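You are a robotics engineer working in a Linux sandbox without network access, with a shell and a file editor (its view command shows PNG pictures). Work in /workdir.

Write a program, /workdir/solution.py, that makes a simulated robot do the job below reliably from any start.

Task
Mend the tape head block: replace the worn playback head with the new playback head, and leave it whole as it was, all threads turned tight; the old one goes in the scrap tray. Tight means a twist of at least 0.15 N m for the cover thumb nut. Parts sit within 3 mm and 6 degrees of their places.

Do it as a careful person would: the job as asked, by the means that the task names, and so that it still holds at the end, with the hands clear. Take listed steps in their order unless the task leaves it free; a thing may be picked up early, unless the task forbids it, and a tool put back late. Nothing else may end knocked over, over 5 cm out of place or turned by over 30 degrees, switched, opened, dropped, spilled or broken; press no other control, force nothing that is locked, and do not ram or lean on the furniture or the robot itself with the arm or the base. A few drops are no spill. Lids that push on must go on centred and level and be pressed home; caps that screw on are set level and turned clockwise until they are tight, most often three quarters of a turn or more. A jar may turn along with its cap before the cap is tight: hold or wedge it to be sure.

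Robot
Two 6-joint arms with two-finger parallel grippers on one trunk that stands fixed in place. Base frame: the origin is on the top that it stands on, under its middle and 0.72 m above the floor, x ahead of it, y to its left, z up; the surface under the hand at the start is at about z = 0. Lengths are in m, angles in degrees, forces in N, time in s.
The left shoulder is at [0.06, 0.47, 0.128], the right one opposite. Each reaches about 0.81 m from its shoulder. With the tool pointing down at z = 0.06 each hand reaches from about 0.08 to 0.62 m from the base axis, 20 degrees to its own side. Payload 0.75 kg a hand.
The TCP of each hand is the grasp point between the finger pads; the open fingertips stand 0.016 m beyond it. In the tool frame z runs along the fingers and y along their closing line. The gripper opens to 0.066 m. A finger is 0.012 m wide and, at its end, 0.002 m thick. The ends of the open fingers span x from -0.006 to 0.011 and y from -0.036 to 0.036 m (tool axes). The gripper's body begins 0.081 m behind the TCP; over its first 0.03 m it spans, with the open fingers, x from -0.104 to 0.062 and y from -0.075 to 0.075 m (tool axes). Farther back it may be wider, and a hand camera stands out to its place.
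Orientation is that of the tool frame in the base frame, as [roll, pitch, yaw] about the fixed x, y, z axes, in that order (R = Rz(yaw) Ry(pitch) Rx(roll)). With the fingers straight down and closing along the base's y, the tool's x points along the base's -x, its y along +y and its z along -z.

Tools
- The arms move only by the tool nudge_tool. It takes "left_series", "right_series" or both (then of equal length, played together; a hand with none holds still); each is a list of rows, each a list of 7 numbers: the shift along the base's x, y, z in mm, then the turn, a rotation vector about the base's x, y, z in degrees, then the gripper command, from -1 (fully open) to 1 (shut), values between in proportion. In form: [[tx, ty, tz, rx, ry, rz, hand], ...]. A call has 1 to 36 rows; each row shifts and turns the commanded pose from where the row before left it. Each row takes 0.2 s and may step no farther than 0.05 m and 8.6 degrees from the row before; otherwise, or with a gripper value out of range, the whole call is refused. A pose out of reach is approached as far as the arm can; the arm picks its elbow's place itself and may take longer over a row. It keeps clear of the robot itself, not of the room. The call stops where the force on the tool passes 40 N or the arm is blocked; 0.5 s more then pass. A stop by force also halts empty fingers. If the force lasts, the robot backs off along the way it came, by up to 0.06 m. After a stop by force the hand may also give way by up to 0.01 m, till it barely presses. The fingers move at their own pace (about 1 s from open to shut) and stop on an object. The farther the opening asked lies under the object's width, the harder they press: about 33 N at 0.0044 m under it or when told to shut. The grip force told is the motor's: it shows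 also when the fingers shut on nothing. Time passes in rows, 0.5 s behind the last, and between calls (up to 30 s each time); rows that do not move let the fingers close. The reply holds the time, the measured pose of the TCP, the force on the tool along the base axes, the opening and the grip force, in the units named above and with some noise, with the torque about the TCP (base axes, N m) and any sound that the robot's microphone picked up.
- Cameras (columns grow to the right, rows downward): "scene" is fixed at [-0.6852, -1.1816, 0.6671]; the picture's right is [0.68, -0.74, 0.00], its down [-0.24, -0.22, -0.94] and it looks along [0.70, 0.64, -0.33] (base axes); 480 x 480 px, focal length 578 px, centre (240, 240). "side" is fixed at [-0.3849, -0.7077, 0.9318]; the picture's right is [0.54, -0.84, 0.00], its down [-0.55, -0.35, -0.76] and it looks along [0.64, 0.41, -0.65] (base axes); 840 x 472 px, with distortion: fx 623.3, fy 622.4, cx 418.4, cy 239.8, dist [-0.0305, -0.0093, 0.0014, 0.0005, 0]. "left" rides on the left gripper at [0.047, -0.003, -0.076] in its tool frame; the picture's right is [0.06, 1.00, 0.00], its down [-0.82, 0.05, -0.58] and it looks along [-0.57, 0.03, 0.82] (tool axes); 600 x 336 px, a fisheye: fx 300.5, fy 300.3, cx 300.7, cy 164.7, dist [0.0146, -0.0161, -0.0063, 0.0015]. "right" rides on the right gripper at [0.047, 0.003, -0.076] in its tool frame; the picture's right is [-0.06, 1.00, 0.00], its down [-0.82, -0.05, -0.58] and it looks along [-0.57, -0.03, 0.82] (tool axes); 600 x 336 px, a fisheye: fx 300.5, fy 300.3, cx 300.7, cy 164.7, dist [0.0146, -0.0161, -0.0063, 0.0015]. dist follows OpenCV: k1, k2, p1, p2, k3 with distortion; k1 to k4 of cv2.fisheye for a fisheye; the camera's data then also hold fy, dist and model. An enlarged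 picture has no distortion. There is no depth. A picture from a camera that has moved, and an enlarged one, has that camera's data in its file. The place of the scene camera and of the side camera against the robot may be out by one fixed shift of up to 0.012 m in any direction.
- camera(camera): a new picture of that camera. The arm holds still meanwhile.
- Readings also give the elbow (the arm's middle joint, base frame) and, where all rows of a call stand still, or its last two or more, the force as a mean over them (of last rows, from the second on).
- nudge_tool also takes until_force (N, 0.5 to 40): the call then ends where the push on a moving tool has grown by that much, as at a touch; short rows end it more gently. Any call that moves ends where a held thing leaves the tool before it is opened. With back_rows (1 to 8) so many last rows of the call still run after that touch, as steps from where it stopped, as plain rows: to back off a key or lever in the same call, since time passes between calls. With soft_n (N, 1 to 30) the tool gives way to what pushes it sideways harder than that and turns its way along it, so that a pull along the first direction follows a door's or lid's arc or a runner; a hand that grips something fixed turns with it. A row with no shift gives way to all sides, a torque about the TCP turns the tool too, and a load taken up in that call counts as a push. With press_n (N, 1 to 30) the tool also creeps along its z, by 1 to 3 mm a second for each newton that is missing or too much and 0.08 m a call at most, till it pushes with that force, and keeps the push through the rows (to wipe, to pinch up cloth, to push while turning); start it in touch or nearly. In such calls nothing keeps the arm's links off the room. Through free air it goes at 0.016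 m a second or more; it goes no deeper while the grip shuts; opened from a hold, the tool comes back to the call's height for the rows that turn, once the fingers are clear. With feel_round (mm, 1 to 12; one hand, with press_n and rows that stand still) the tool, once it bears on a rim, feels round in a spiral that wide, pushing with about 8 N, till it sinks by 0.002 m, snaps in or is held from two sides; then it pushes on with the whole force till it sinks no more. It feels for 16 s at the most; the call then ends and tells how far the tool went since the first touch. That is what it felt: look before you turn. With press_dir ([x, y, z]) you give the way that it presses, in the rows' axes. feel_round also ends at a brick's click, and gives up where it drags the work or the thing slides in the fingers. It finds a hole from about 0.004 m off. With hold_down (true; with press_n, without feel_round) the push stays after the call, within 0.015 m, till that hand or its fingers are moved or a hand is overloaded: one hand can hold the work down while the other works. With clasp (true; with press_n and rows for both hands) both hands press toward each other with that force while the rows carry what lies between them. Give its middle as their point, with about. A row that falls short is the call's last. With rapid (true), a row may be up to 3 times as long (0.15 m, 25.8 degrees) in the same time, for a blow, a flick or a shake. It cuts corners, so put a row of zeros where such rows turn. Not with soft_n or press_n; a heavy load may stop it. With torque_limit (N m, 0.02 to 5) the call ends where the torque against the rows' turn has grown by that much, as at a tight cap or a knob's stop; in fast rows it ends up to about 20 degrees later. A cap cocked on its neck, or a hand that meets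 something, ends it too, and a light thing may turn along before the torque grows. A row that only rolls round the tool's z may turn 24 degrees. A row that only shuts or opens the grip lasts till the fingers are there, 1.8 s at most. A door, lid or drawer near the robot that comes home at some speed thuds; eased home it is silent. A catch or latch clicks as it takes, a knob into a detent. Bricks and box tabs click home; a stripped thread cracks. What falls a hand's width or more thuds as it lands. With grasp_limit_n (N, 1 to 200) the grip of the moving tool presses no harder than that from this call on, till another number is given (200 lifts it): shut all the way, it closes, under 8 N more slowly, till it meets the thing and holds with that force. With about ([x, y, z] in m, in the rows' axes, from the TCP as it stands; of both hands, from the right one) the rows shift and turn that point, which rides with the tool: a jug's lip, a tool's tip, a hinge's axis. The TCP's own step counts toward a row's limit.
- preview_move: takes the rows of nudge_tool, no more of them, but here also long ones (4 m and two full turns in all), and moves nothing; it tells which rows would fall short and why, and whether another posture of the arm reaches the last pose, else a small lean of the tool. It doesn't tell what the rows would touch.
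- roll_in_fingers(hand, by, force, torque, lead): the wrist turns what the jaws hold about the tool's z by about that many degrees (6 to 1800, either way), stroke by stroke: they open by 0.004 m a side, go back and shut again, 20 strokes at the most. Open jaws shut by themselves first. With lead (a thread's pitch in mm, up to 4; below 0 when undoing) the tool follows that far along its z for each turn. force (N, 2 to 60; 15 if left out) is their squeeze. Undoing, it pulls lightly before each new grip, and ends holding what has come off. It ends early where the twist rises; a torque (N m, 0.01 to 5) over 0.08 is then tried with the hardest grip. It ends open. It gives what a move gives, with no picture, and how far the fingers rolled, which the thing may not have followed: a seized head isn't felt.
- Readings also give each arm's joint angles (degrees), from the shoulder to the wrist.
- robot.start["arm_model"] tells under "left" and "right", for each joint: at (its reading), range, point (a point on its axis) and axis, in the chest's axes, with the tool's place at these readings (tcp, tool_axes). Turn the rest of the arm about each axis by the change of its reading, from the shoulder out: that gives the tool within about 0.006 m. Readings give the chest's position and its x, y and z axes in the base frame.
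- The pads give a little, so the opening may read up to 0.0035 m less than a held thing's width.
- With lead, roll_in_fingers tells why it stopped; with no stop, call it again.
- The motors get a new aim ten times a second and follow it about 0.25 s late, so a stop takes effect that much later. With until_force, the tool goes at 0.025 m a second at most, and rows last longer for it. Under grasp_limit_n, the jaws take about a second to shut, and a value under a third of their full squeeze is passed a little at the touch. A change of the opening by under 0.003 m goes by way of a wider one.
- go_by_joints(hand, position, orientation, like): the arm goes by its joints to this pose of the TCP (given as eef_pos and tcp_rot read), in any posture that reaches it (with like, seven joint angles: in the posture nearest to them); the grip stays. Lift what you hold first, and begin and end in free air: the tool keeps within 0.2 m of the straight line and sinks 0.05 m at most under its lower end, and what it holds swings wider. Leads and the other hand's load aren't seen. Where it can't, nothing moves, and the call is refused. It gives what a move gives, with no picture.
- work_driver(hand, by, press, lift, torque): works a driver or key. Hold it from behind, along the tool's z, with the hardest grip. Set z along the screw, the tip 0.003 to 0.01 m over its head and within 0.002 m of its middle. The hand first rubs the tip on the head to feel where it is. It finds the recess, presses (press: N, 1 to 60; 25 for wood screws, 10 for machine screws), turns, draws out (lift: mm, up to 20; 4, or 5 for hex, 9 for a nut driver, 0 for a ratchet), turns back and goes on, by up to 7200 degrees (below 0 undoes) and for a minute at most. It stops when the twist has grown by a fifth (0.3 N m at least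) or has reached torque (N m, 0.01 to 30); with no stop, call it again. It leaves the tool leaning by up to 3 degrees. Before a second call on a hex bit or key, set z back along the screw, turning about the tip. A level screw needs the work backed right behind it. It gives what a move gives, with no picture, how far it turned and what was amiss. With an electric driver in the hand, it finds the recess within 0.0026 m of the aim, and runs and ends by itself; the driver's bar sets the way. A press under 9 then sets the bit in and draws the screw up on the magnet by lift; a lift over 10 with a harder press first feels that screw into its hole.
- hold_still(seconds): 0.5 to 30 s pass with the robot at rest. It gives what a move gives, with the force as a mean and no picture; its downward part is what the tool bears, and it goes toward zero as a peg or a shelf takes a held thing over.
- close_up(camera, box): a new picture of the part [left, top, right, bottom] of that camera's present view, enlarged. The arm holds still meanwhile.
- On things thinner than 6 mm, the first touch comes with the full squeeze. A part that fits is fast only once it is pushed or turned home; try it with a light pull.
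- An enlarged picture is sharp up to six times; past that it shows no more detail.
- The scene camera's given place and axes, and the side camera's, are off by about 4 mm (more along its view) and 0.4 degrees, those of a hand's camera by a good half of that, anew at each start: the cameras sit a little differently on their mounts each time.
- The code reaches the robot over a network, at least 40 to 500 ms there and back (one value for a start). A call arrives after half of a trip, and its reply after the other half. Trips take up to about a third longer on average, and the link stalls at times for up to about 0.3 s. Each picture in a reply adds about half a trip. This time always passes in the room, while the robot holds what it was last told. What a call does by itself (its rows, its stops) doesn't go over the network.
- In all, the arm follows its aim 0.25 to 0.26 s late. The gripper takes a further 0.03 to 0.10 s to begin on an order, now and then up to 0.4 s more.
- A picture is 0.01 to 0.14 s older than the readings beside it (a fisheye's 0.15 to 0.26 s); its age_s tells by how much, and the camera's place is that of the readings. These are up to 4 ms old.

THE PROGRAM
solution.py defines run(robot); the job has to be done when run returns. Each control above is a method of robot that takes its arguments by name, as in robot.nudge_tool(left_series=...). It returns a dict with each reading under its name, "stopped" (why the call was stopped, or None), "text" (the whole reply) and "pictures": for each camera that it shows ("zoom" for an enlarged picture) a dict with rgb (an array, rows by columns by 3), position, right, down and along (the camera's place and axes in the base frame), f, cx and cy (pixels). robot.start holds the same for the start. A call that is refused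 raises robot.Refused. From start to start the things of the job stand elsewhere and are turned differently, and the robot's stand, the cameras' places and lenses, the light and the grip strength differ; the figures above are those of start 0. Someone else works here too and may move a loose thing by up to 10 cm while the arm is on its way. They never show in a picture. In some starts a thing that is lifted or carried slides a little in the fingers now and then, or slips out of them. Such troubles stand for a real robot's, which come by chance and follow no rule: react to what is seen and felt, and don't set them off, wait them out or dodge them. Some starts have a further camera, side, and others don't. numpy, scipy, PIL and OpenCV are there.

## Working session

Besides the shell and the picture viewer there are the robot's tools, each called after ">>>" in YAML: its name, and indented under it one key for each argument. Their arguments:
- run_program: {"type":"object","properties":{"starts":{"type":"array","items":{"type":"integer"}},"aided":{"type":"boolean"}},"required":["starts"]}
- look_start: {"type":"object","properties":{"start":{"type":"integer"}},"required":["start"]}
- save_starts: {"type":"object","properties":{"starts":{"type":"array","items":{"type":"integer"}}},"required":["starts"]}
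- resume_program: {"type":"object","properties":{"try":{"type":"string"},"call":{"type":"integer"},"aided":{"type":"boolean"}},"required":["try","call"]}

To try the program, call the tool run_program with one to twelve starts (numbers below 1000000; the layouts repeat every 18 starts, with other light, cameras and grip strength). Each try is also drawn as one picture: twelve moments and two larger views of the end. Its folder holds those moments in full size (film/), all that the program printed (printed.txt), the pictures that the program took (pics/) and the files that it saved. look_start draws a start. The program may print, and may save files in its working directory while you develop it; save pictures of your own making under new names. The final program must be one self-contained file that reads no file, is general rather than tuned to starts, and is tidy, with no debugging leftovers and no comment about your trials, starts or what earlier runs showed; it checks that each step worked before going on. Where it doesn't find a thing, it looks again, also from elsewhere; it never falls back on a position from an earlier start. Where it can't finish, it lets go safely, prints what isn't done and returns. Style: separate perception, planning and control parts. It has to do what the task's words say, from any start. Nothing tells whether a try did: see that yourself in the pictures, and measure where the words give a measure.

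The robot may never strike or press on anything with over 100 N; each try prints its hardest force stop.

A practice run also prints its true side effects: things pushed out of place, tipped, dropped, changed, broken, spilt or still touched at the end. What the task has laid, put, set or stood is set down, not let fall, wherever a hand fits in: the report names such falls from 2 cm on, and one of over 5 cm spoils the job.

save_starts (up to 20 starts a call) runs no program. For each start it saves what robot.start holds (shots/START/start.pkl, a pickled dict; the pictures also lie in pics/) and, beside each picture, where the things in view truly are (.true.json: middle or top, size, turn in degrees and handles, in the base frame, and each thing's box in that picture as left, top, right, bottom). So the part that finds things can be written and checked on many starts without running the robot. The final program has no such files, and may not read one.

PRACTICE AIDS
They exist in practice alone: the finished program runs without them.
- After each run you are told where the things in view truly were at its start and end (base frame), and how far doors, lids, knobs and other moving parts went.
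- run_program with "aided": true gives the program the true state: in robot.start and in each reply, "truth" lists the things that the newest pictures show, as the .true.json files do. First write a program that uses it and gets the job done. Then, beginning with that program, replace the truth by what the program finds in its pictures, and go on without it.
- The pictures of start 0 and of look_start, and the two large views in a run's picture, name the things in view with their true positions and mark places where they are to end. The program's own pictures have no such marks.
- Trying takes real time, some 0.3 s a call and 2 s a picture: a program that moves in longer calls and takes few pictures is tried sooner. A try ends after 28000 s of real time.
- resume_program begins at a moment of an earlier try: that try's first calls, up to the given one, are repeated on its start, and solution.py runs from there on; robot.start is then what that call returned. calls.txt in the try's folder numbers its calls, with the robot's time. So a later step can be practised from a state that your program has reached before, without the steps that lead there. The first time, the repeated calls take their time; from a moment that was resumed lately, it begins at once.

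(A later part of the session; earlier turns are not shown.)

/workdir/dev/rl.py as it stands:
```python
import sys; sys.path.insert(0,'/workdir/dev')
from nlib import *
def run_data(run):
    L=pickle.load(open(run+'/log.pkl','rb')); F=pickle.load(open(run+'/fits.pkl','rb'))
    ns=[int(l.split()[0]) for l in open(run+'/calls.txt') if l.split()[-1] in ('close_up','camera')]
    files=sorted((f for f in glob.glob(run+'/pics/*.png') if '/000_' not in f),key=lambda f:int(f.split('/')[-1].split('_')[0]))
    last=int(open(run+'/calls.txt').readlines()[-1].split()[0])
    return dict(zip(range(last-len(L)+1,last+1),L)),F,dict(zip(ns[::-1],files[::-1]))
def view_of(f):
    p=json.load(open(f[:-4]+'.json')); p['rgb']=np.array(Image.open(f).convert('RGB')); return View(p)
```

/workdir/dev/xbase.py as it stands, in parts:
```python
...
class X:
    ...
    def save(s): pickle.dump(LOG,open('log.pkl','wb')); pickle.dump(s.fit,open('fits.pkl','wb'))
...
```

View /tmp/a.png

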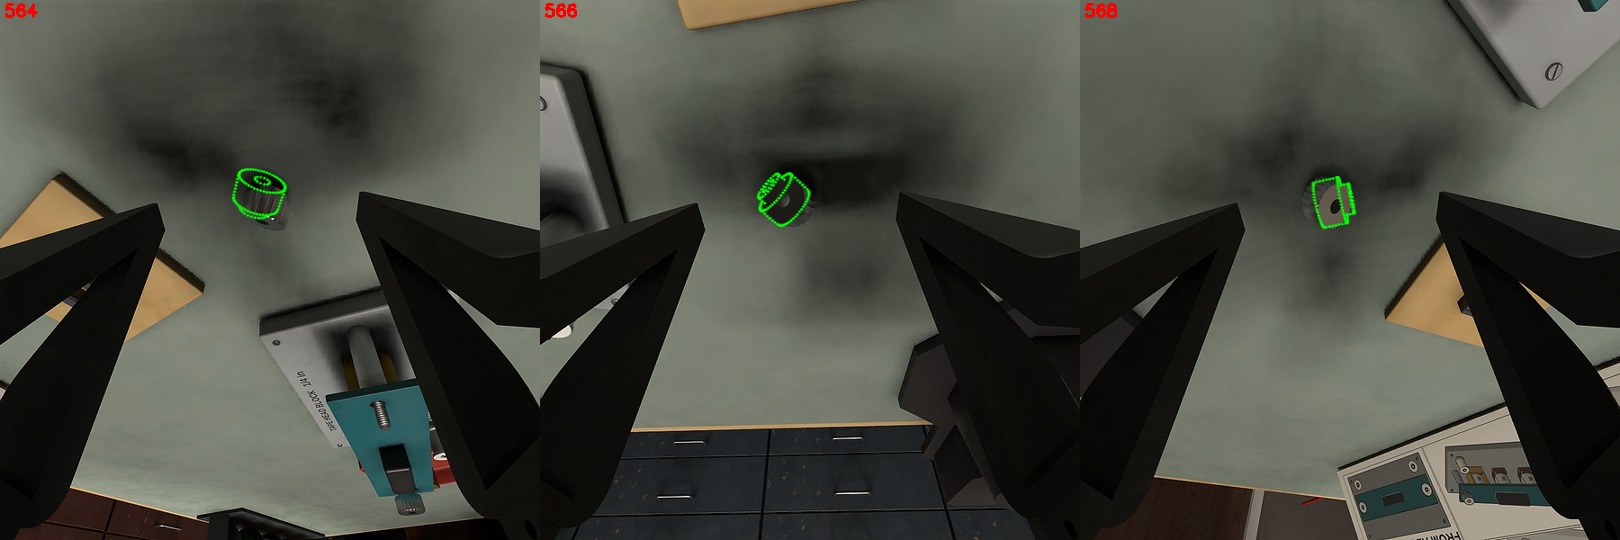

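```bash
cd /workdir; awk '{n=substr($1,2)+0} n>=590 && n<=690' runs/037_start249/events.txt | grep -vE "settle|swing|see head block" | cut -c1-230 | head -40; echo; awk '{n=substr($1,2)+0} n>=96 && n<=110 || n>=600 && n<=690' runs/037_start245/events.txt | grep -vE "settle|swing|see head block" | cut -c1-230 | head -50
```

```text
#591 t1384  closed first nut 0.0205 32.8
#593 t1386   see held l True 0.76/53[-0.6  0.1 -0.5][-0.  1.  0.] [ 3.4  0.  19.4] yaw-180 up-1.00
#593 t1386  plan first nut left final [221.   24.9  61.9] yaw-77 up1.00 grip z [ 0. -0. -1.] q [-70.  27.  80.  -0.  72.   7.] cpu0.3
#595 t1390 ** Could not tighten the first nut yet: TEST DROP first nut row 2 of 7 at [295.5  69.1  71.1] yaw-83 up1.00.
#605 t1411   fits 0.50/71 0.50/71 0.45/72 0.56/61 0.52/59 0.49/59 0.59/52 0.23/33 0.33/37 0.45/53 0.40/52 0.39/52 0.48/60
#605 t1411   see first nut l True 0.47/57[ 1.2  1.9 -1.8][-0.  -0.   0.1] 0.52/58[-0.5  3.5 -0.3][-0.  -0.1 -1.6] [290.8 103.4  -2.8] yaw-85 up1.00
#605 t1411   see first nut l True 0.44/57[ 2.  -2.8 -2.1][ 0.   0.  -1.5] 0.49/58[ 2.6 -3.9  0.6][-0.   0.  -0.8] [289.5 101.7  -7.5] yaw-85 up1.00
#605 t1411  examine first nut [290.8 101.9   0. ] True  [289.7 101.1  -1.2] yaw-86 up1.00 cpu5
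#605 t1411  plan first nut left final [220.7  25.   62.1] yaw-77 up1.00 grip z [ 0.  0. -1.] q [-70.  27.  80.  -0.  73. -53.] cpu0.5
#607 t1416   see first nut l True 0.66/56[-0.8 -1.   4.8][ 0.1 -0.   0.3] [289.8 101.3  -1.2] yaw-85 up1.00
#609 t1418   see first nut l True 0.65/72[-0.6 -1.8  3.9][ 0.1 -0.   1.1] [289.5 101.3  -1.2] yaw-85 up1.00
#613 t1425  closed first nut 0.0208 33.2
#615 t1427   see held l True 0.44/54 0.45/54 0.56/54 [ 2.1 -0.1 19.8] yaw-120 up-1.00
#615 t1427  plan first nut left final [220.7  25.   62.1] yaw-77 up1.00 grip z [-0. -0. -1.] q [-70.  27.  80.  -1.  74. -52.] cpu0.3
#617 t1430   see held l True 0.49/54 0.59/54 0.64/54 [ 1.8 -0.1 19.7] yaw-120 up-1.00
#619 t1432   see held l True 0.49/54 0.60/54 0.66/54 [ 1.7 -0.  19.7] yaw-120 up-1.00
#630 t1449   descend 0 -0.3,-0.4,9.8 -0.0,0.8,3.7 0.6,0.7,-2.8 F [-2, 1, 1]
#636 t1459   fits 0.38/55[-0.6  0.1 -1.6][ 0.2 -0.3 -0. ]
#636 t1459  seating first nut 0.24/55[-0.5  0.6 -0.5][-0.1  0.   0. ] False
#636 t1459 ** Could not tighten the first nut yet: the first nut is not on its seat.
#642 t1472   fits 0.51/52[-0.8  0.7 -7.5][ 0.1 -0.2 -0.1]
#642 t1472  seating first nut 0.52/55[ 0.3 -1.8  0.4][ 0.3  0.1 -0. ] [-0.4 -0.3 -4.5  0.2 -0.2 -0. ]
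#646 t1481   fits 0.51/55[ 0.2 -0.8  1.4][ 0.3  0.1 -0. ]
#646 t1481  seating first nut 0.54/55[-0.1  1.   1. ][0. 0. 0.] [-0.3 -0.1 -5.2  0.3 -0.1 -0.1]
#646 t1481  plan first nut left final [220.3  25.2  62.3] yaw-107 up1.00 grip z [ 0.  0. -1.] q [-70.  27.  80.  -0.  73. -53.] cpu0.3
#657 t1502  closed first nut 0.0208 33.2
#659 t1504   see held l True 0.62/54[0.  0.3 0.6][-1.4  0.   0. ] [ 2.2 -0.  20.8] yaw-90 up-1.00
#659 t1504  plan first nut left final [220.6  25.3  62.3] yaw-107 up1.00 grip z [-0.  0. -1.] q [-70.  26.  81.   1.  72. -53.] cpu0.3
#661 t1506   see held l True 0.60/54[-0.  -0.1  0.1][-0.7  0.   0. ] [ 2.2  0.  20.7] yaw-90 up-1.00
#663 t1507   see held l True 0.58/54[-0.  -0.2  0.1][-0.6  0.   0. ] [ 2.3  0.  20.7] yaw-90 up-1.00
#674 t1524   descend 0 1.0,-1.0,8.0 1.8,0.1,1.4 0.0,0.9,-5.5 F [-1, -3, 2]
#680 t1536   fits 0.39/54[0.1 0.  0.9][-0.2  0.1 -0.1]
#680 t1536  seating first nut 0.34/56[-0.5  0.3  2.2][ 0.  -0.1  0. ] False
#680 t1536 ** Could not tighten the first nut yet: the first nut is not on its seat.
#686 t1550   fits 0.41/54[0.3 0.3 1.3][-0.2  0.2  0. ]
#686 t1550  seating first nut 0.16/53[-0.4 -0.   0.4][-0.   0.1 -0. ] False
#690 t1560  examine first nut [250.3   1.8  16. ] False 0.00/0[0. 0. 0.][0. 0. 0.] False cpu1

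#96 t302 ** Could not take off the first nut yet: TEST DROP first nut row 4 of 6 at [299.1 174.9  32.7] yaw-90 up1.00.
#106 t325   fits 0.41/54 0.42/67 0.41/67 0.62/61 0.56/57 0.41/57 0.61/52 0.32/54 0.22/56 0.46/57
#106 t325   see first nut l True 0.50/55[-1.  -5.4 -1.3][-0.   0.  -0.2] 0.52/57[-0.9 -6.1  0.2][-0.  -0.  -3.2] [308.6 136.6  -5.5] yaw-90 up1.00
#106 t325   see first nut l True 0.41/54[-0.2  0.5  0.9][-0.   0.   0.1] 0.43/54[-0.2  0.5  0.9][-0.   0.   2.8] [308.7 136.5  -5.5] yaw-90 up1.00
#106 t325  examine first nut [310.3 136.6   0. ] True  [309.4 136.1  -1.2] yaw-90 up1.00 cpu3
#106 t325 STEP take off the second nut cpu42
#602 t1581   descend 0 1.6,0.6,20.5 0.8,0.3,17.6 0.3,0.5,11.7 0.3,0.6,5.5 0.1,0.7,0.5 0.2,0.7,0.9 F [-3, -6, -4, -4, -2, 1]
#608 t1595   fits 0.84/308[-0.3 -0.1 -0.2][-0.5 -0.  -0. ]
#608 t1595  seating cover 0.81/251[ 0.2 -0.2 -0. ][ 0.3  0.1 -0.1] [-0.2 -0.2 -0.1 -0.3  0.  -0. ]
#608 t1595 STEP tighten the first nut cpu261
#608 t1595  plan first nut left final [210.   54.6  62.6] yaw-114 up1.00 grip z [ 0.  0. -1.] q [-70.  21.  90.   0.  69. -46.] cpu0.5
#610 t1602   see first nut l True 0.58/53[-0.  -1.   0.9][-0.  0. -0.] [310.1 136.3  -1.6] yaw-90 up1.00
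#612 t1605   see first nut l True 0.51/67[ 0.3 -0.6  0.5][0. 0. 0.] 0.54/67[ 0.4 -0.6  0.4][0.  0.  4.7] [309.9 136.1  -1.7] yaw-90 up1.00
#616 t1613  closed first nut 0.021 32.9
#618 t1615   see held l True 0.55/53 0.56/53 0.58/52 [ 2.2 -0.  18.6] yaw-90 up-1.00
#618 t1615  plan first nut left final [210.2  54.6  62.6] yaw-114 up1.00 grip z [ 0.  0. -1.] q [-70.  20.  90.   1.  68. -47.] cpu0.3
#620 t1618   see held l True 0.69/52[-0.   0.6 -1.7][-1.2 -0.  -0. ] [ 2.4 -0.  18.6] yaw-90 up-1.00
#622 t1621   see held l True 0.63/52[-0.1  0.9 -1.8][-0.6 -0.  -0. ] [ 2.4  0.  18.7] yaw-90 up-1.00
#632 t1640   descend 0 -0.1,-0.2,9.1 1.0,-0.1,3.2 -0.0,-0.3,-0.2 0.4,-0.4,-4.8 F [0, -1, 0, 0]
#638 t1651   fits 0.32/52[-0.3 -0.5  0.2][-0.1 -0.1 -0. ]
#638 t1651  seating first nut 0.27/54[ 0.1 -0.1  0.7][0.1 0.1 0. ] False
#638 t1651 ** Could not tighten the first nut yet: the first nut is not on its seat.
#644 t1665   fits 0.52/50[-0.6 -0.7 -6.8][ 0.2 -0.1 -0. ]
#644 t1665  seating first nut 0.43/53[ 0.5  0.5 -1.8][-0.   0.1 -0. ] [ 0.2  0.1 -3.7  0.1 -0.  -0. ]
#648 t1674   fits 0.45/54[-0.1  0.4  0.1][ 0.2  0.1 -0. ]
#648 t1674  seating first nut 0.57/39[ 0.3  0.4 -1.3][-0.1  0.1 -0. ] [ 0.   0.1 -4.2  0.2  0.  -0.1]
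#648 t1674  plan first nut left final [210.6  54.9  62.6] yaw-84 up1.00 grip z [ 0.  0. -1.] q [-70.  21.  90.   0.  69. -46.] cpu0.4
#661 t1697  closed first nut 0.0203 33.3
#663 t1700   see held l True 0.63/51[ 0.3  0.5 -0.5][-1.8  1.   0. ] [ 2.3 -0.  19.6] yaw-120 up-1.00
#663 t1700  plan first nut left final [210.2  54.9  62.6] yaw-84 up1.00 grip z [ 0.  0. -1.] q [-71.  20.  91.   1.  68. -47.] cpu0.3
#665 t1703   see held l True 0.70/51[ 0.1  0.2 -0.9][-0.9  0.5  0. ] [ 2.4 -0.  19.6] yaw-120 up-1.00
#667 t1705   see held l True 0.65/51[ 0.2  0.4 -0.9][-0.6  0.3  0. ] [ 2.4 -0.  19.6] yaw-120 up-1.00
#673 t1716   descend 0 -0.1,0.2,8.3 -0.2,2.1,2.4 0.7,-0.5,-3.9 F [-1, 0, 0]
#679 t1730   fits 0.27/52[ 0.2  1.  -1.7][ 0.1 -0.   0. ]
#679 t1730  seating first nut 0.34/54[0.2 0.8 0.9][0.1 0.  0. ] False
#679 t1730 ** Could not tighten the first nut yet: the first nut is not on its seat.
#685 t1746   fits 0.47/51[-0.  -1.  -7.5][0.3 0.1 0. ]
#685 t1746  seating first nut 0.54/52[ 0.5  0.2 -0.9][-0.1 -0.1  0. ] [ 0.4 -0.6 -3.5  0.3  0.   0. ]
#689 t1754   fits 0.54/51[ 0.4 -0.1  0.7][-0.2 -0.3  0.1]
#689 t1754  seating first nut 0.61/50[-0.4 -0.6  0.5][-0.1 -0.1 -0. ] [ 0.3 -0.5 -3.8  0.1 -0.2  0.1]
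#689 t1754  plan first nut left final [211.5  54.   62.5] yaw-84 up1.00 grip z [ 0.  0. -1.] q [-70.  21.  89.   0.  69. -46.] cpu0.3
```

```bash
cd /workdir; cat dev/vz.py | head -20; python dev/vz.py /tmp/a.png 45 3 037_start245:102:0 037_start245:104:0 037_start245:106:0  037_start249:601:0 037_start249:603:0 037_start249:605:0 037_start245:102:1 037_start245:104:1 037_start245:106:1  037_start249:601:1 037_start249:603:1 037_start249:605:1 | cut -c1-200
```

```text
# vz.py out.png half scale run:call[:k] ... : crops round a fit, plain and with the fit drawn
import sys; sys.path.insert(0,'/workdir/dev')
from rl import *
out,half,scale=sys.argv[1],int(sys.argv[2]),float(sys.argv[3]); ims=[]; D={}
for a in sys.argv[4:]:
    run,n,*k=a.split(':'); n=int(n); L,F,file=D.setdefault(run,None) or run_data('/workdir/runs/'+run); D[run]=(L,F,file)
    fs=[x for x in F if x[1]==n and len(x[7])]
    if not fs: print("no fit",a); continue
    f=fs[int(k[0])] if k else max(fs,key=lambda x:x[5])
    im=np.pad(np.array(Image.open(file[n]).convert('RGB')),((half,half),(half,half),(0,0))); P=f[7]; c=np.rint(P.mean(0)).astype(int)
    im=cv2.resize(im[c[1]:c[1]+2*half,c[0]:c[0]+2*half],None,fx=scale,fy=scale,interpolation=cv2.INTER_CUBIC)
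    im=(255*(im/255)**0.75).astype(np.uint8)
    for p in P:
        q=((p-c+half+0.5)*scale-0.5)*16; cv2.circle(im,(int(q[0]),int(q[1])),9,(255,0,0),-1,cv2.LINE_AA,4)
    cv2.putText(im,f'{run[4:]} {n} {f[5]:.2f}',(4,14),0,0.45,(255,255,0),1); ims.append(im)
tile(ims,out,max(1,1600//ims[0].shape[1]))
```

View /tmp/a.png

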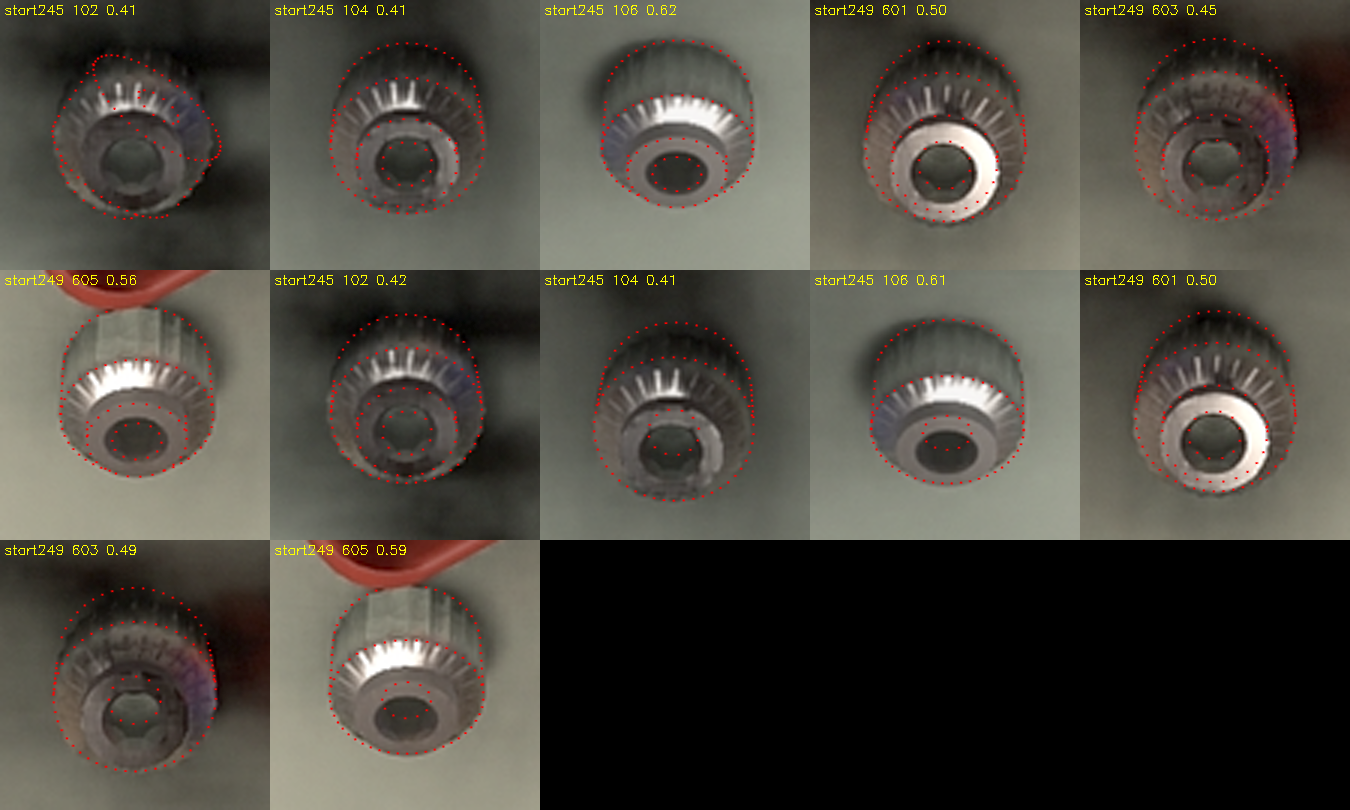

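```bash
cd /workdir; awk '{n=substr($1,2)+0} n>=221 && n<=236 || n>=385 && n<=430' runs/037_start243/events.txt | grep -vE "settle|swing|see head block" | cut -c1-330 | head -40; python dev/vz.py /tmp/a.png 60 2.2 037_start243:227 037_start243:229 037_start243:231 | cut -c1-200
```

```text
#221 t563 ** Could not take off the hum shield yet: TEST DROP hum shield row 9 of 11 at [156.4 280.2  34.5] yaw0 up1.00.
#231 t584   colour 0.0
#231 t584   colour 0.0
#231 t584   colour 0.0
#231 t584  examine hum shield [194.1 234.7   0. ] False 0.34/117 0.34/117 0.31/133 0.36/71 False cpu4
#233 t587   bycolour 0.63 [235.  319.3   4.7] [-44.7 -16.  114.2]
#235 t592   bycolour 0.63 [221.2 315.5  12.4] [89.1 -2.1 -0.3]
#386 t908   see hum shield l True 0.77/67[-0.3  0.1 -2.3][ 0.1 -0.   0.2] [193.9 352.2  -0.4] yaw150 up1.00
#388 t910   see hum shield l True 0.69/86[ 0.2 -0.4 -1.6][-0.1  0.   0. ] [193.8 352.1  -0.4] yaw150 up1.00
#397 t925  closed hum shield 0.0284 33.2
#399 t927   see held l True 0.80/71[ 0.6 -0.8 -1.3][-0.5  0.   0.2] [ 2.3  0.4 39.1] yaw90 up-1.00
#399 t927  plan hum shield left final [359.6   8.9  17.1] yaw32 up1.00 grip z [-0.  0. -1.] q [-57.  46.  52.   0.  83.   1.] cpu0.3
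#401 t934   see held l True 0.91/71[ 0.3 -0.1 -0.7][ 0.  -0.1 -0.1] [ 2.5  0.6 39.2] yaw90 up-1.00
#403 t937   see held l True 0.78/71[ 0.2 -0.1 -0.6][ 0.1  0.  -0.1] [ 2.5  0.6 39.2] yaw90 up-1.00
#419 t963   descend 0 -0.5,0.3,37.8 -1.8,-0.1,35.0 -0.3,0.2,23.6 -1.5,0.6,17.3 -1.5,-0.7,13.3 -1.7,-0.2,8.9 -0.6,-0.0,-0.8 -0.7,0.1,-0.9 F [-3, -3, -3, -2, -3, 0, 2, -3]
#425 t974   fits 0.72/65[ 0.7 -0.8 -2.6][ 0.  -0.1  0.2]
#425 t974  seating hum shield 0.83/66[-0.9 -0.5 -1.4][ 0.   0.2 -0.1] [ 0.  -0.1 -0.6  0.1  0.   0.1]
#425 t974 STEP fit the cover cpu139
#425 t974  plan cover right final [318.9 -16.6  58.1] yaw32 up1.00 grip z [ 0.  0. -1.] q [60. 37. 63. -0. 80. 28.] cpu0.3
#428 t986   see cover r True 0.74/183[ 0.1 -1.4  0.4][0.  0.1 0.3] [ 193.7 -187.8    0. ] yaw120 up1.00
#430 t988   see cover r True 0.76/156[-0.5  0.2  0.5][-0.1  0.2 -0.2] [ 193.8 -188.     0. ] yaw120 up1.00
```

View /tmp/a.png

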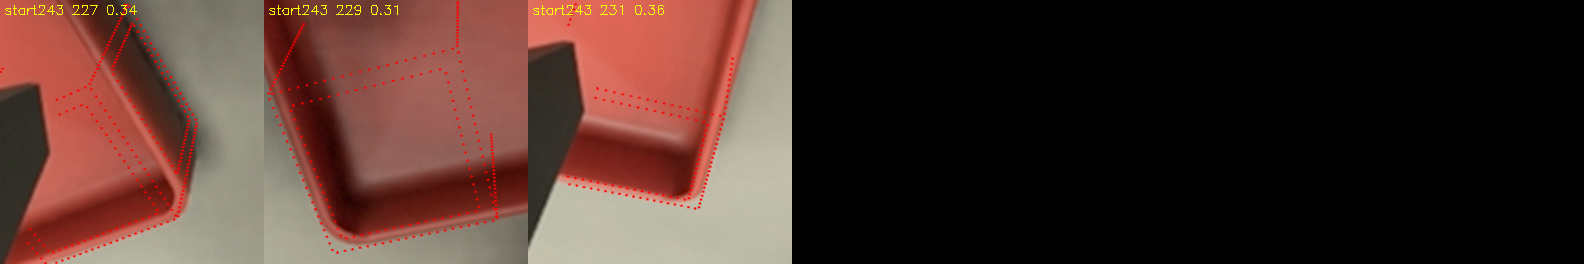

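```bash
cd /workdir; awk '{n=substr($1,2)+0} n>=236 && n<=275' runs/037_start243/events.txt | grep -vE "settle|swing|see head block" | cut -c1-2000 | grep -E "aslant|plan|fits|see hum" | head -12 | sed -E 's/^(.{60}).*(.{740})$/\1 ... \2/'; python dev/vz.py /tmp/a.png 75 2 037_start243:233:-1 037_start243:235:-1 037_start243:237:-1 | cut -c1-200
```

```text
#237 t597   fits 0.37/99 0.54/140 0.42/130 0.47/73 0.54/171  ...  0.84/76 0.53/94 0.59/131 0.59/122 0.49/72 0.42/76 0.41/115 0.44/72 0.46/80 0.44/75 0.49/74 0.56/140 0.34/160 0.47/82 0.55/140 0.42/130 0.41/101 0.56/139 0.44/127 0.50/73 0.54/169 0.46/131 0.48/72 0.60/74 0.46/72 0.56/45 0.63/103 0.46/72 0.53/52 0.45/80 0.45/73 0.63/77 0.75/76 0.84/76 0.63/77 0.75/76 0.61/110 0.66/45 0.43/74 0.43/115 0.68/52 0.71/111 0.84/76 0.55/64 0.45/130 0.50/155 0.52/72 0.41/124 0.48/119 0.83/42 0.71/111 0.62/109 0.63/77 0.75/76 0.84/76 0.66/45 0.49/104 0.41/115 0.53/55 0.60/74 0.50/70 0.56/45 0.60/74 0.36/107 0.54/52 0.49/106 0.45/74 0.67/65 0.59/163 0.61/122 0.83/42 0.71/111 0.84/76 0.53/94 0.59/131 0.59/122 0.49/73 0.43/76 0.43/115 0.46/75 0.45/80 0.45/74 0.51/73 0.55/140 0.38/159 0.47/82 0.57/139 0.45/130
#237 t597   see hum shield l True 0.81/42[ 1.   0.5 -0.3][ 0.5 -0.1  0.1] [219.8 333.4  15.7] yaw3 up-0.00
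#237 t597   see hum shield l True 0.70/111[-0.3 -1.3  0.4][ 0.5 -0.1  0. ] [219.8 333.1  16. ] yaw3 up-0.01
#237 t597  aslant hum shield [194.1 234.7   0. ] True  [219.8 333.   16.1] yaw3 up-0.01 [90.6  0.4  2.7] cpu18
#237 t597  plan hum shield left final [192. 352.   0.] yaw-120 up1.00 grip z [-0.  -0.6 -0.8] q [-37.  10. 127.  -4.  82.  -5.] cpu1.0
#240 t624   see hum shield l True 0.87/65[-0.3 -1.7 -3.2][-0.2 -0.   0.1] [219.4 333.3  16. ] yaw3 up-0.01
#242 t626   see hum shield l True 0.88/81[-0.3 -0.9 -3.1][-0.2 -0.   0.2] [219.3 333.3  16. ] yaw3 up-0.01
#247 t633  plan hum shield left final [192. 352.   0.] yaw-120 up1.00 grip z [-0.  -0.6 -0.8] q [-37.  10. 127.  -4.  82.  -4.] cpu1.0
#257 t653  plan worn head left final [169.1 139.1   3.9] yaw36 up1.00 grip z [ 0.  0. -1.] q [-72.  10. 117.   0.  53. -18.] cpu0.3
#269 t671  plan worn head left final [169.  139.3   4. ] yaw36 up1.00 grip z [-0.  0. -1.] q [-72.  10. 117.  -0.  53. -18.] cpu0.3
```

View /tmp/a.png

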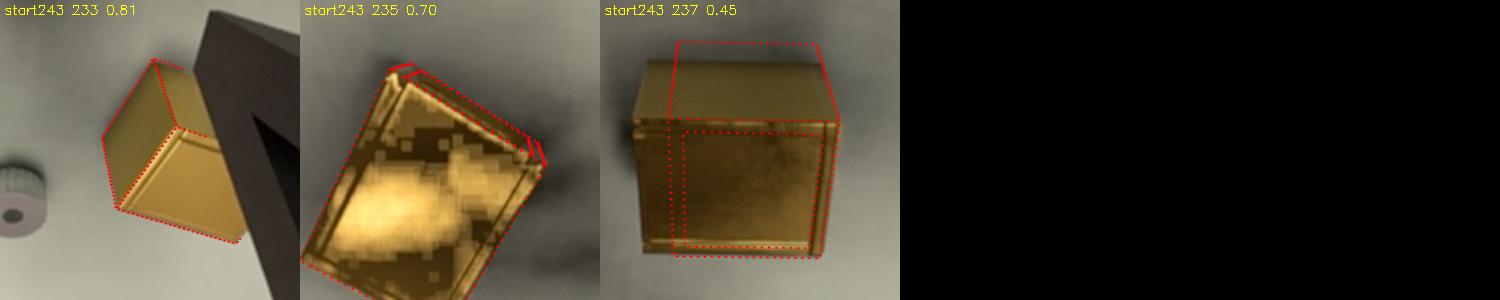

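```bash
cd /workdir; awk '{n=substr($1,2)+0} n>=346 && n<=368' runs/037_start241/events.txt | grep -E "exam|plan|review" | sed -E 's/^(.{70}).*(.{70})$/\1 ... \2/'; awk '{n=substr($1,2)+0} n>=158 && n<=330' runs/037_start246/events.txt | grep -E "aslant|plan|review|descend|\*\*" | cut -c1-170; python dev/vf.py runs/037_start241 /tmp/a.png 0.8 352: 354: 356: >/dev/null;  python dev/vf.py runs/037_start246 /tmp/b.png 0.8 162: 164: 166: > /dev/null; python -c "
from PIL import Image
a,b=Image.open('/tmp/a.png'),Image.open('/tmp/b.png'); m=Image.new('RGB',(a.width,a.height+b.height)); m.paste(a); m.paste(b,(0,a.height)); m.save('/tmp/a.png')"
```

```text
#352 t969  examine new head [ 375.4 -183.5   16. ] False 0.22/55[0.2 0.3 1.8][-0.8  0.5 -0.4] False cpu1
#360 t993  examine new head [ 304.4 -327.6    0. ] False 0.42/87 0.30/ ... /89 0.35/83 0.37/81 0.55/83 0.48/81 0.34/74 0.39/83 0.36/85 False cpu6
#368 t1022  examine new head [ 393.4 -270.2    0. ] True  [ 375.6 -270.4   11.4] yaw-176 up-0.02 cpu6
#158 t451 ** Could not take off the cover yet: TEST DROP cover row 1 of 10 at [ 299.9 -105.9   89.6] yaw-132 up1.00.
#166 t468  aslant cover [ 299.9 -105.8    0. ] False 0.16/153 0.20/270 0.28/179 0.22/114 0.26/206 0.40/145 0.18/156 0.20/275 0.33/180 0.24/116 0.26/211 0.41/145 False Fal
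#174 t489  aslant cover [ 269.9 -159.8    0. ] True  [ 272.8 -147.1   19. ] yaw-147 up-0.99 [ 173.6   -1.1 -146.7] cpu6
#176 t496  review first nut loose
#188 t516   descend 0 0.3,1.7,14.9 -0.2,0.9,10.4 0.0,0.3,6.3 -0.5,-0.1,2.4 -1.5,-0.4,1.6 -1.9,-0.7,1.3 F [0, -1, 0, 5, 4, 3]
#195 t536  aslant cover [ 271.8 -146.     0. ] True  [ 276.6 -152.    19. ] yaw-146 up-0.76 [ 139.2   -0.3 -146.3] cpu6
#197 t542  review new head loose
#199 t545  review first nut loose
#211 t565   descend 0 0.1,9.8,11.4 0.1,5.3,7.5 0.4,1.4,2.2 -0.9,0.2,1.0 -1.6,0.6,0.5 F [-1, -1, 4, 5, 3]
#218 t585  aslant cover [ 273.1 -147.3    0. ] True  [ 271.2 -140.8   19.1] yaw-144 up-0.99 [ 172.5   -0.9 -143.8] cpu6
#220 t592  review new head loose
#222 t595  review first nut loose
#235 t616   descend 0 0.3,1.9,14.9 0.3,0.8,10.3 0.5,-0.7,5.7 -1.3,0.4,2.8 -1.6,-0.7,2.0 -1.5,-1.4,1.6 F [0, -2, 0, 0, 1, 0]
#242 t636  aslant cover [ 270.2 -139.8    0. ] True  [ 275.4 -146.    18.9] yaw-141 up-0.76 [ 139.1   -0.2 -141.1] cpu6
#244 t642  review first nut loose
#255 t660   descend 0 0.1,9.8,11.4 0.8,5.6,7.1 0.3,1.6,2.1 -0.7,0.5,0.9 -1.2,0.7,0.8 F [0, -2, 4, 6, 4]
#262 t680  aslant cover [ 271.3 -141.9    0. ] True  [ 270.1 -138.6   19. ] yaw42 up-0.98 [-169.6    0.3   42.2] cpu6
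#264 t686  review first nut loose
#277 t708   descend 0 0.2,2.6,14.8 -1.1,1.2,10.1 -1.0,0.5,4.7 -2.7,0.5,4.1 -2.8,0.7,4.0 F [-1, 0, 5, 1, 0]
#284 t728  aslant cover [ 268.6 -137.3    0. ] True  [ 275.5 -143.8   18.9] yaw-138 up-0.76 [ 139.1   -0.2 -137.7] cpu7
#286 t735  review first nut loose
#286 t735 ** Could not take off the cover yet: no arm can take the cover to its place.
#298 t757   descend 0 0.1,9.7,11.4 -0.2,5.1,7.0 -0.9,4.6,5.2 0.3,1.0,1.0 -0.1,0.8,0.8 F [-1, 3, 0, 6, 4]
#305 t773  aslant cover [ 271.5 -140.     0. ] True  [ 271.  -137.6   19. ] yaw42 up-0.98 [-170.     0.5   42.1] cpu6
#307 t779  review first nut loose
#322 t802   descend 0 0.1,2.6,14.8 0.3,0.5,9.8 -0.2,0.3,4.7 -1.5,-0.2,3.8 -1.6,-0.5,3.7 F [-1, 1, 6, 2, 1]
#329 t822  aslant cover [ 269.9 -136.2    0. ] True  [ 275.2 -142.8   19. ] yaw42 up-0.77 [-140.1    0.4   42. ] cpu6
```

View /tmp/a.png

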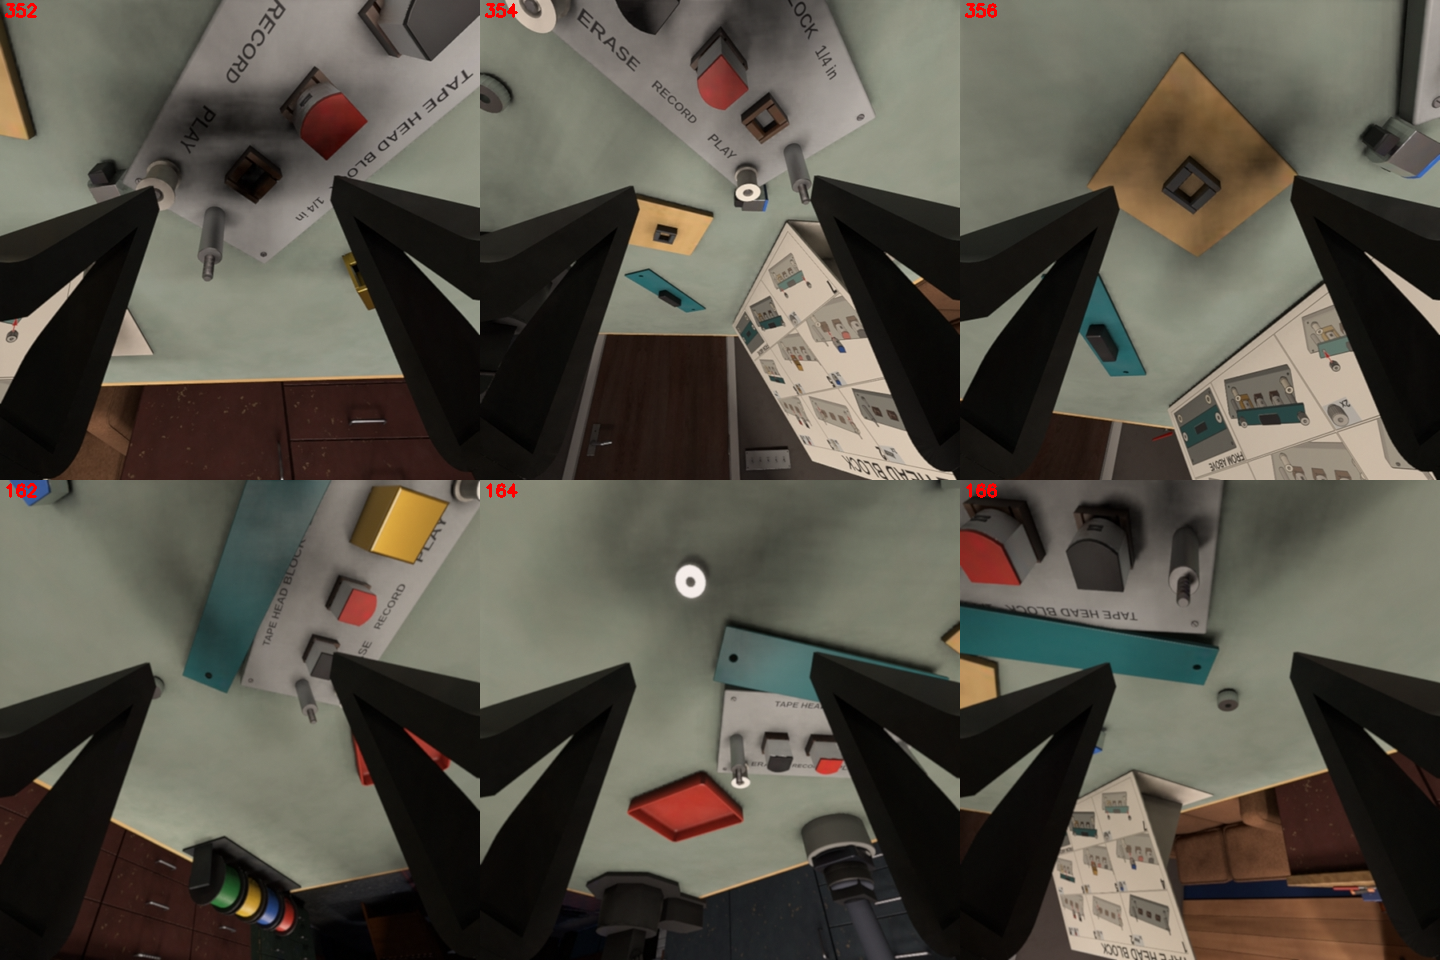

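```bash
cd /workdir; f(){ awk -v a=$2 -v b=$3 '{n=substr($1,2)+0} n>=a && n<=b' runs/037_start$1/events.txt | grep -vE "settle|swing|see head block|colour|fits" | sed -E 's/^(.{100}).*(.{90})$/\1 ... \2/'; echo; }; f 247 192 250 | grep -v "see hum"; f 249 209 260 | grep -v "see hum"; f 245 1255 1270; f 245 240 250;  f 245 355 372
```

```text
#192 t567 ** Could not take off the hum shield yet: TEST DROP hum shield row 2 of 20 at [ 211.1 -231.7   66.9] yaw-156 up1.00.
#202 t593  examine hum shield [ 174.8 -200.    16. ] True  [ 174.  -199.9   16. ] yaw-144 up1.00 cpu7
#202 t593  plan hum shield right final [ 264. -512.    0.] yaw30 up1.00 grip z [ 0.  0. -1.] q [-12. -15. 145.   0.  50.  48.] cpu2.4
#209 t614  closed hum shield 0.0298 33.1
#211 t616   see held r True 0.77/72[-0.  -0.2 -1.5][ 0.2 -0.   0. ] [ 3.3  0.  41.6] yaw90 up-1.00
#211 t616  plan hum shield right final [ 264. -512.    0.] yaw30 up1.00 grip z [-0.  0. -1.] q [-12. -15. 145.   0.  50.  48.] cpu2.2
#213 t626   see held r True 0.87/71[-0.  -0.5 -1.4][ 0.  -0.   0.2] [ 3.3  0.  41.7] yaw90 up-1.00
#218 t636   descend 0.0 1.3,-0.8,10.4 1.9,-1.4,9.4 1.0,-1.3,8.8 0.2,-0.2,8.6 F [-1, 0, -2, -3]
#218 t636 ** Could not take off the hum shield yet: the hum shield met something above the table.
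#219 t639  plan hum shield right final [ 192. -620.    0.] yaw0 up1.00 grip z [-0.  0. -1.] q [-49. -17. 146.   0.  50.  41.] cpu1.8
#221 t643   see held r True 0.89/71[-0.  -0.4 -1.2][ 0.  -0.   0.1] [ 3.3  0.  41.8] yaw90 up-1.00
#225 t651   descend 0.0 1.3,-1.9,10.3 0.8,-1.9,9.8 0.4,-1.7,9.3 F [-1, -2, -2]
#225 t651 ** Could not take off the hum shield yet: the hum shield met something above the table.
#226 t654  plan hum shield right final [ 264. -692.    0.] yaw60 up1.00 grip z [-0.  0. -1.] q [-47.   2. 126.  -0.  52. -17.] cpu1.8
#228 t658   see held r True 0.88/71[-0.1 -0.3 -1.1][ 0. -0. -0.] [ 3.3  0.  41.8] yaw90 up-1.00
#236 t674   descend 0.0 1.2,0.8,9.9 1.1,-1.6,8.4 2.8,-0.1,6.0 1.6,-0.7,4.7 2.5,-0.0,2.3 1.3,-0.3,1.5 0.6,-0.5,1.4 F [1, -2, -2, -2, 1, 5, 0]
#238 t678 STEP put the worn head in the scrap tray cpu81
#238 t678  plan worn head right final [226.2  42.    4.1] yaw156 up1.00 grip z [ 0.  0. -1.] q [72. 43. 60.  0. 76.  6.] cpu0.4
#247 t699  closed worn head 0.0208 32.9
#248 t699   ! ['heard: pop'] None
#249 t701   see held r True 0.75/49[-0.   0.3 -0.2][-0.2  0.  -0.1] [ 3.  -0.  32.3] yaw90 up-1.00
#249 t701  plan worn head right final [226.2  42.1   4.1] yaw126 up1.00 grip z [ 0.  0. -1.] q [72. 43. 60.  0. 77. 36.] cpu0.6

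#209 t557 ** Could not take off the hum shield yet: TEST DROP hum shield row 13 of 17 at [ 126.6 -274.9   52.6] yaw-11 up1.00.
#219 t584  examine hum shield [ 148.7 -275.     0. ] True  [ 139.4 -257.2   15.8] yaw-151 up0.00 cpu7
#221 t590   see second nut r True 0.51/49[ 0.9  0.6 -1.3][ 0. -0. -0.] 0.52/48[ 0.9  0.6 -1.3][ 0.  -0.  -0.6] [ 120.4 -222.8    0. ] yaw-90 up1.00
#221 t590  review second nut loose
#221 t590  plan hum shield right final [ 192. -368.    0.] yaw-120 up1.00 grip z [ 0.6 -0.  -0.8] q [ 48.   8. 130.  -8.  81.  -8.] cpu3.5
#222 t590   ! ["right hand out of reach, approached as far as the arm can: row 29 (row 29: the arm would meet the robot's body; short by 0.004 m and 0.0 degrees)"] None
#225 t601   ! ["right hand out of reach, approached as far as the arm can: row 1 (row 1: the arm would meet the robot's body; short by 0.01 m and 0.0 degrees)"] None
#226 t604 ** Could not take off the hum shield yet: a pose was out of reach.
#228 t607  plan hum shield right final [ 192. -368.    0.] yaw-120 up1.00 grip z [ 0.6 -0.  -0.8] q [ 48.   8. 130.  -8.  81.  -8.] cpu3.5
#229 t607   ! [] stopped in row 4 (right hand): the arm was blocked (arm near the robot's body); the commanded pose is now the measured one
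#230 t612 ** Could not take off the hum shield yet: stopped in row 4 (right hand): the arm was blocked (arm near the robot's body); the commanded pose is now the measured one.
#232 t615  plan hum shield right final [ 192. -368.    0.] yaw-120 up1.00 grip z [ 0.6 -0.  -0.8] q [ 48.   8. 130.  -8.  81.  -8.] cpu3.5
#233 t615   ! ["right hand out of reach, approached as far as the arm can: row 4 (row 4: the arm would meet the robot's body; short by 0.006 m and 0.0 degrees)"] None
#236 t621   ! ["right hand out of reach, approached as far as the arm can: row 1 (row 1: the arm would meet the robot's body; short by 0.013 m and 1.0 degrees)"] None
#237 t623 ** Could not take off the hum shield yet: a pose was out of reach.
#239 t626  plan hum shield right final [ 192. -368.    0.] yaw-120 up1.00 grip z [ 0.6 -0.  -0.8] q [ 48.   8. 130.  -8.  81.  -8.] cpu3.5
#240 t626   ! [] stopped in row 5 (right hand): the arm was blocked (arm near the robot's body); the commanded pose is now the measured one
#241 t632 ** Could not take off the hum shield yet: stopped in row 5 (right hand): the arm was blocked (arm near the robot's body); the commanded pose is now the measured one.
#243 t635  plan hum shield right halt [326.2 -61.   15.6] yaw60 up0.00 grip z [ 1.  0. -0.] q [57. 37. 73. -0. 70. -3.] cpu6.1
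#250 t655  closed hum shield 0.0282 33.4
#252 t656   see held r True 0.65/131[ 0.6 -0.6 -0.3][ 0.3  0.8 -0. ] [23.  -0.4 12. ] yaw-2 up0.01
#252 t656  plan hum shield right halt [326.2 -61.   15.6] yaw60 up0.00 grip z [1. 0. 0.] q [57. 37. 74.  0. 69. -3.] cpu6.1
#254 t668   see held r True 0.65/131[ 0.9 -0.2  0.1][ 0.1 -0.1  0. ] [23.1 -0.5 12.2] yaw-1 up0.01
#259 t676   descend 0.0 0.8,1.7,8.1 1.0,1.4,2.0 0.8,1.2,-0.5 -2.0,1.2,-0.8 F [-2, 2, 4, 0]

#1265 t3229   ! [] stopped in row 20 (right hand): the held thing left the tool; the commanded pose is now the measured one
#1266 t3236 ** Could not tighten the second nut yet: stopped in row 20 (right hand): the held thing left the tool; the commanded pose is now the measured one.

#243 t697   see worn head l True 0.53/77[-3.3  2.8 -2.5][-0.4  0.4  0.6] [137.3 203.7  18.7] yaw121 up-0.01
#243 t697   see worn head l True 0.61/76[-0.4 -0.   0.1][-0.2  0.1  0.2] [137.3 203.7  18.8] yaw114 up-0.01
#243 t697  examine worn head [129.5 180.5   0. ] True  [137.3 203.7  18.8] yaw114 up-0.01 cpu6
#243 t697 STEP fit the new head cpu84
#243 t697  plan new head right halt [  84. -152.    0.] yaw-30 up1.00 grip z [-0.6  0.  -0.8] q [ 60.   8. 133.  53.  53.  51.] cpu4.3
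#246 t716   see new head r True 0.77/61[-1.2 -1.4 -3.3][0.4 0.2 0.1] [ 102.1 -240.1   11.7] yaw142 up-0.01
#247 t716   ! ["right hand out of reach, approached as far as the arm can: row 1 (row 1: the arm would meet the robot's body; short by 0.005 m and 0.0 degrees)"] None
#248 t718 ** Could not fit the new head yet: a pose was out of reach.
#250 t722  plan new head right halt [  75.9 -137.9   10.8] yaw120 up0.00 grip z [-1.  0. -0.] q [ 86.   7. 124.  -0.  49. -34.] cpu4.9

#360 t974  seating new head 0.77/65[ 0.3  0.1 -0.4][-0.   0.1 -0.1] [ 0.   0.   0.2 -0.1 -0.1 -0.2]
#360 t974 STEP fit the hum shield cpu134
#360 t974  plan hum shield right final [188.4 -79.6  17.6] yaw-99 up1.00 grip z [ 0.  0. -1.] q [ 72.  17. 101.  -0.  62. -99.] cpu0.5
#362 t978   see hum shield r False 0.01/69[0.1 0.3 0.2][-0.  0.  0.] 0.06/66[ -1.6 -10.7   0.8][ 0. -0.  3.] [337.4  -6.6   0. ] yaw30 up1.00
#362 t978 ** Could not fit the hum shield yet: the hum shield is not where it was.
#366 t986  examine hum shield [337.4  -6.6   0. ] False 0.11/97[0.1 0.4 1. ][ 0.1 -0.1 -0.3] False cpu2
```

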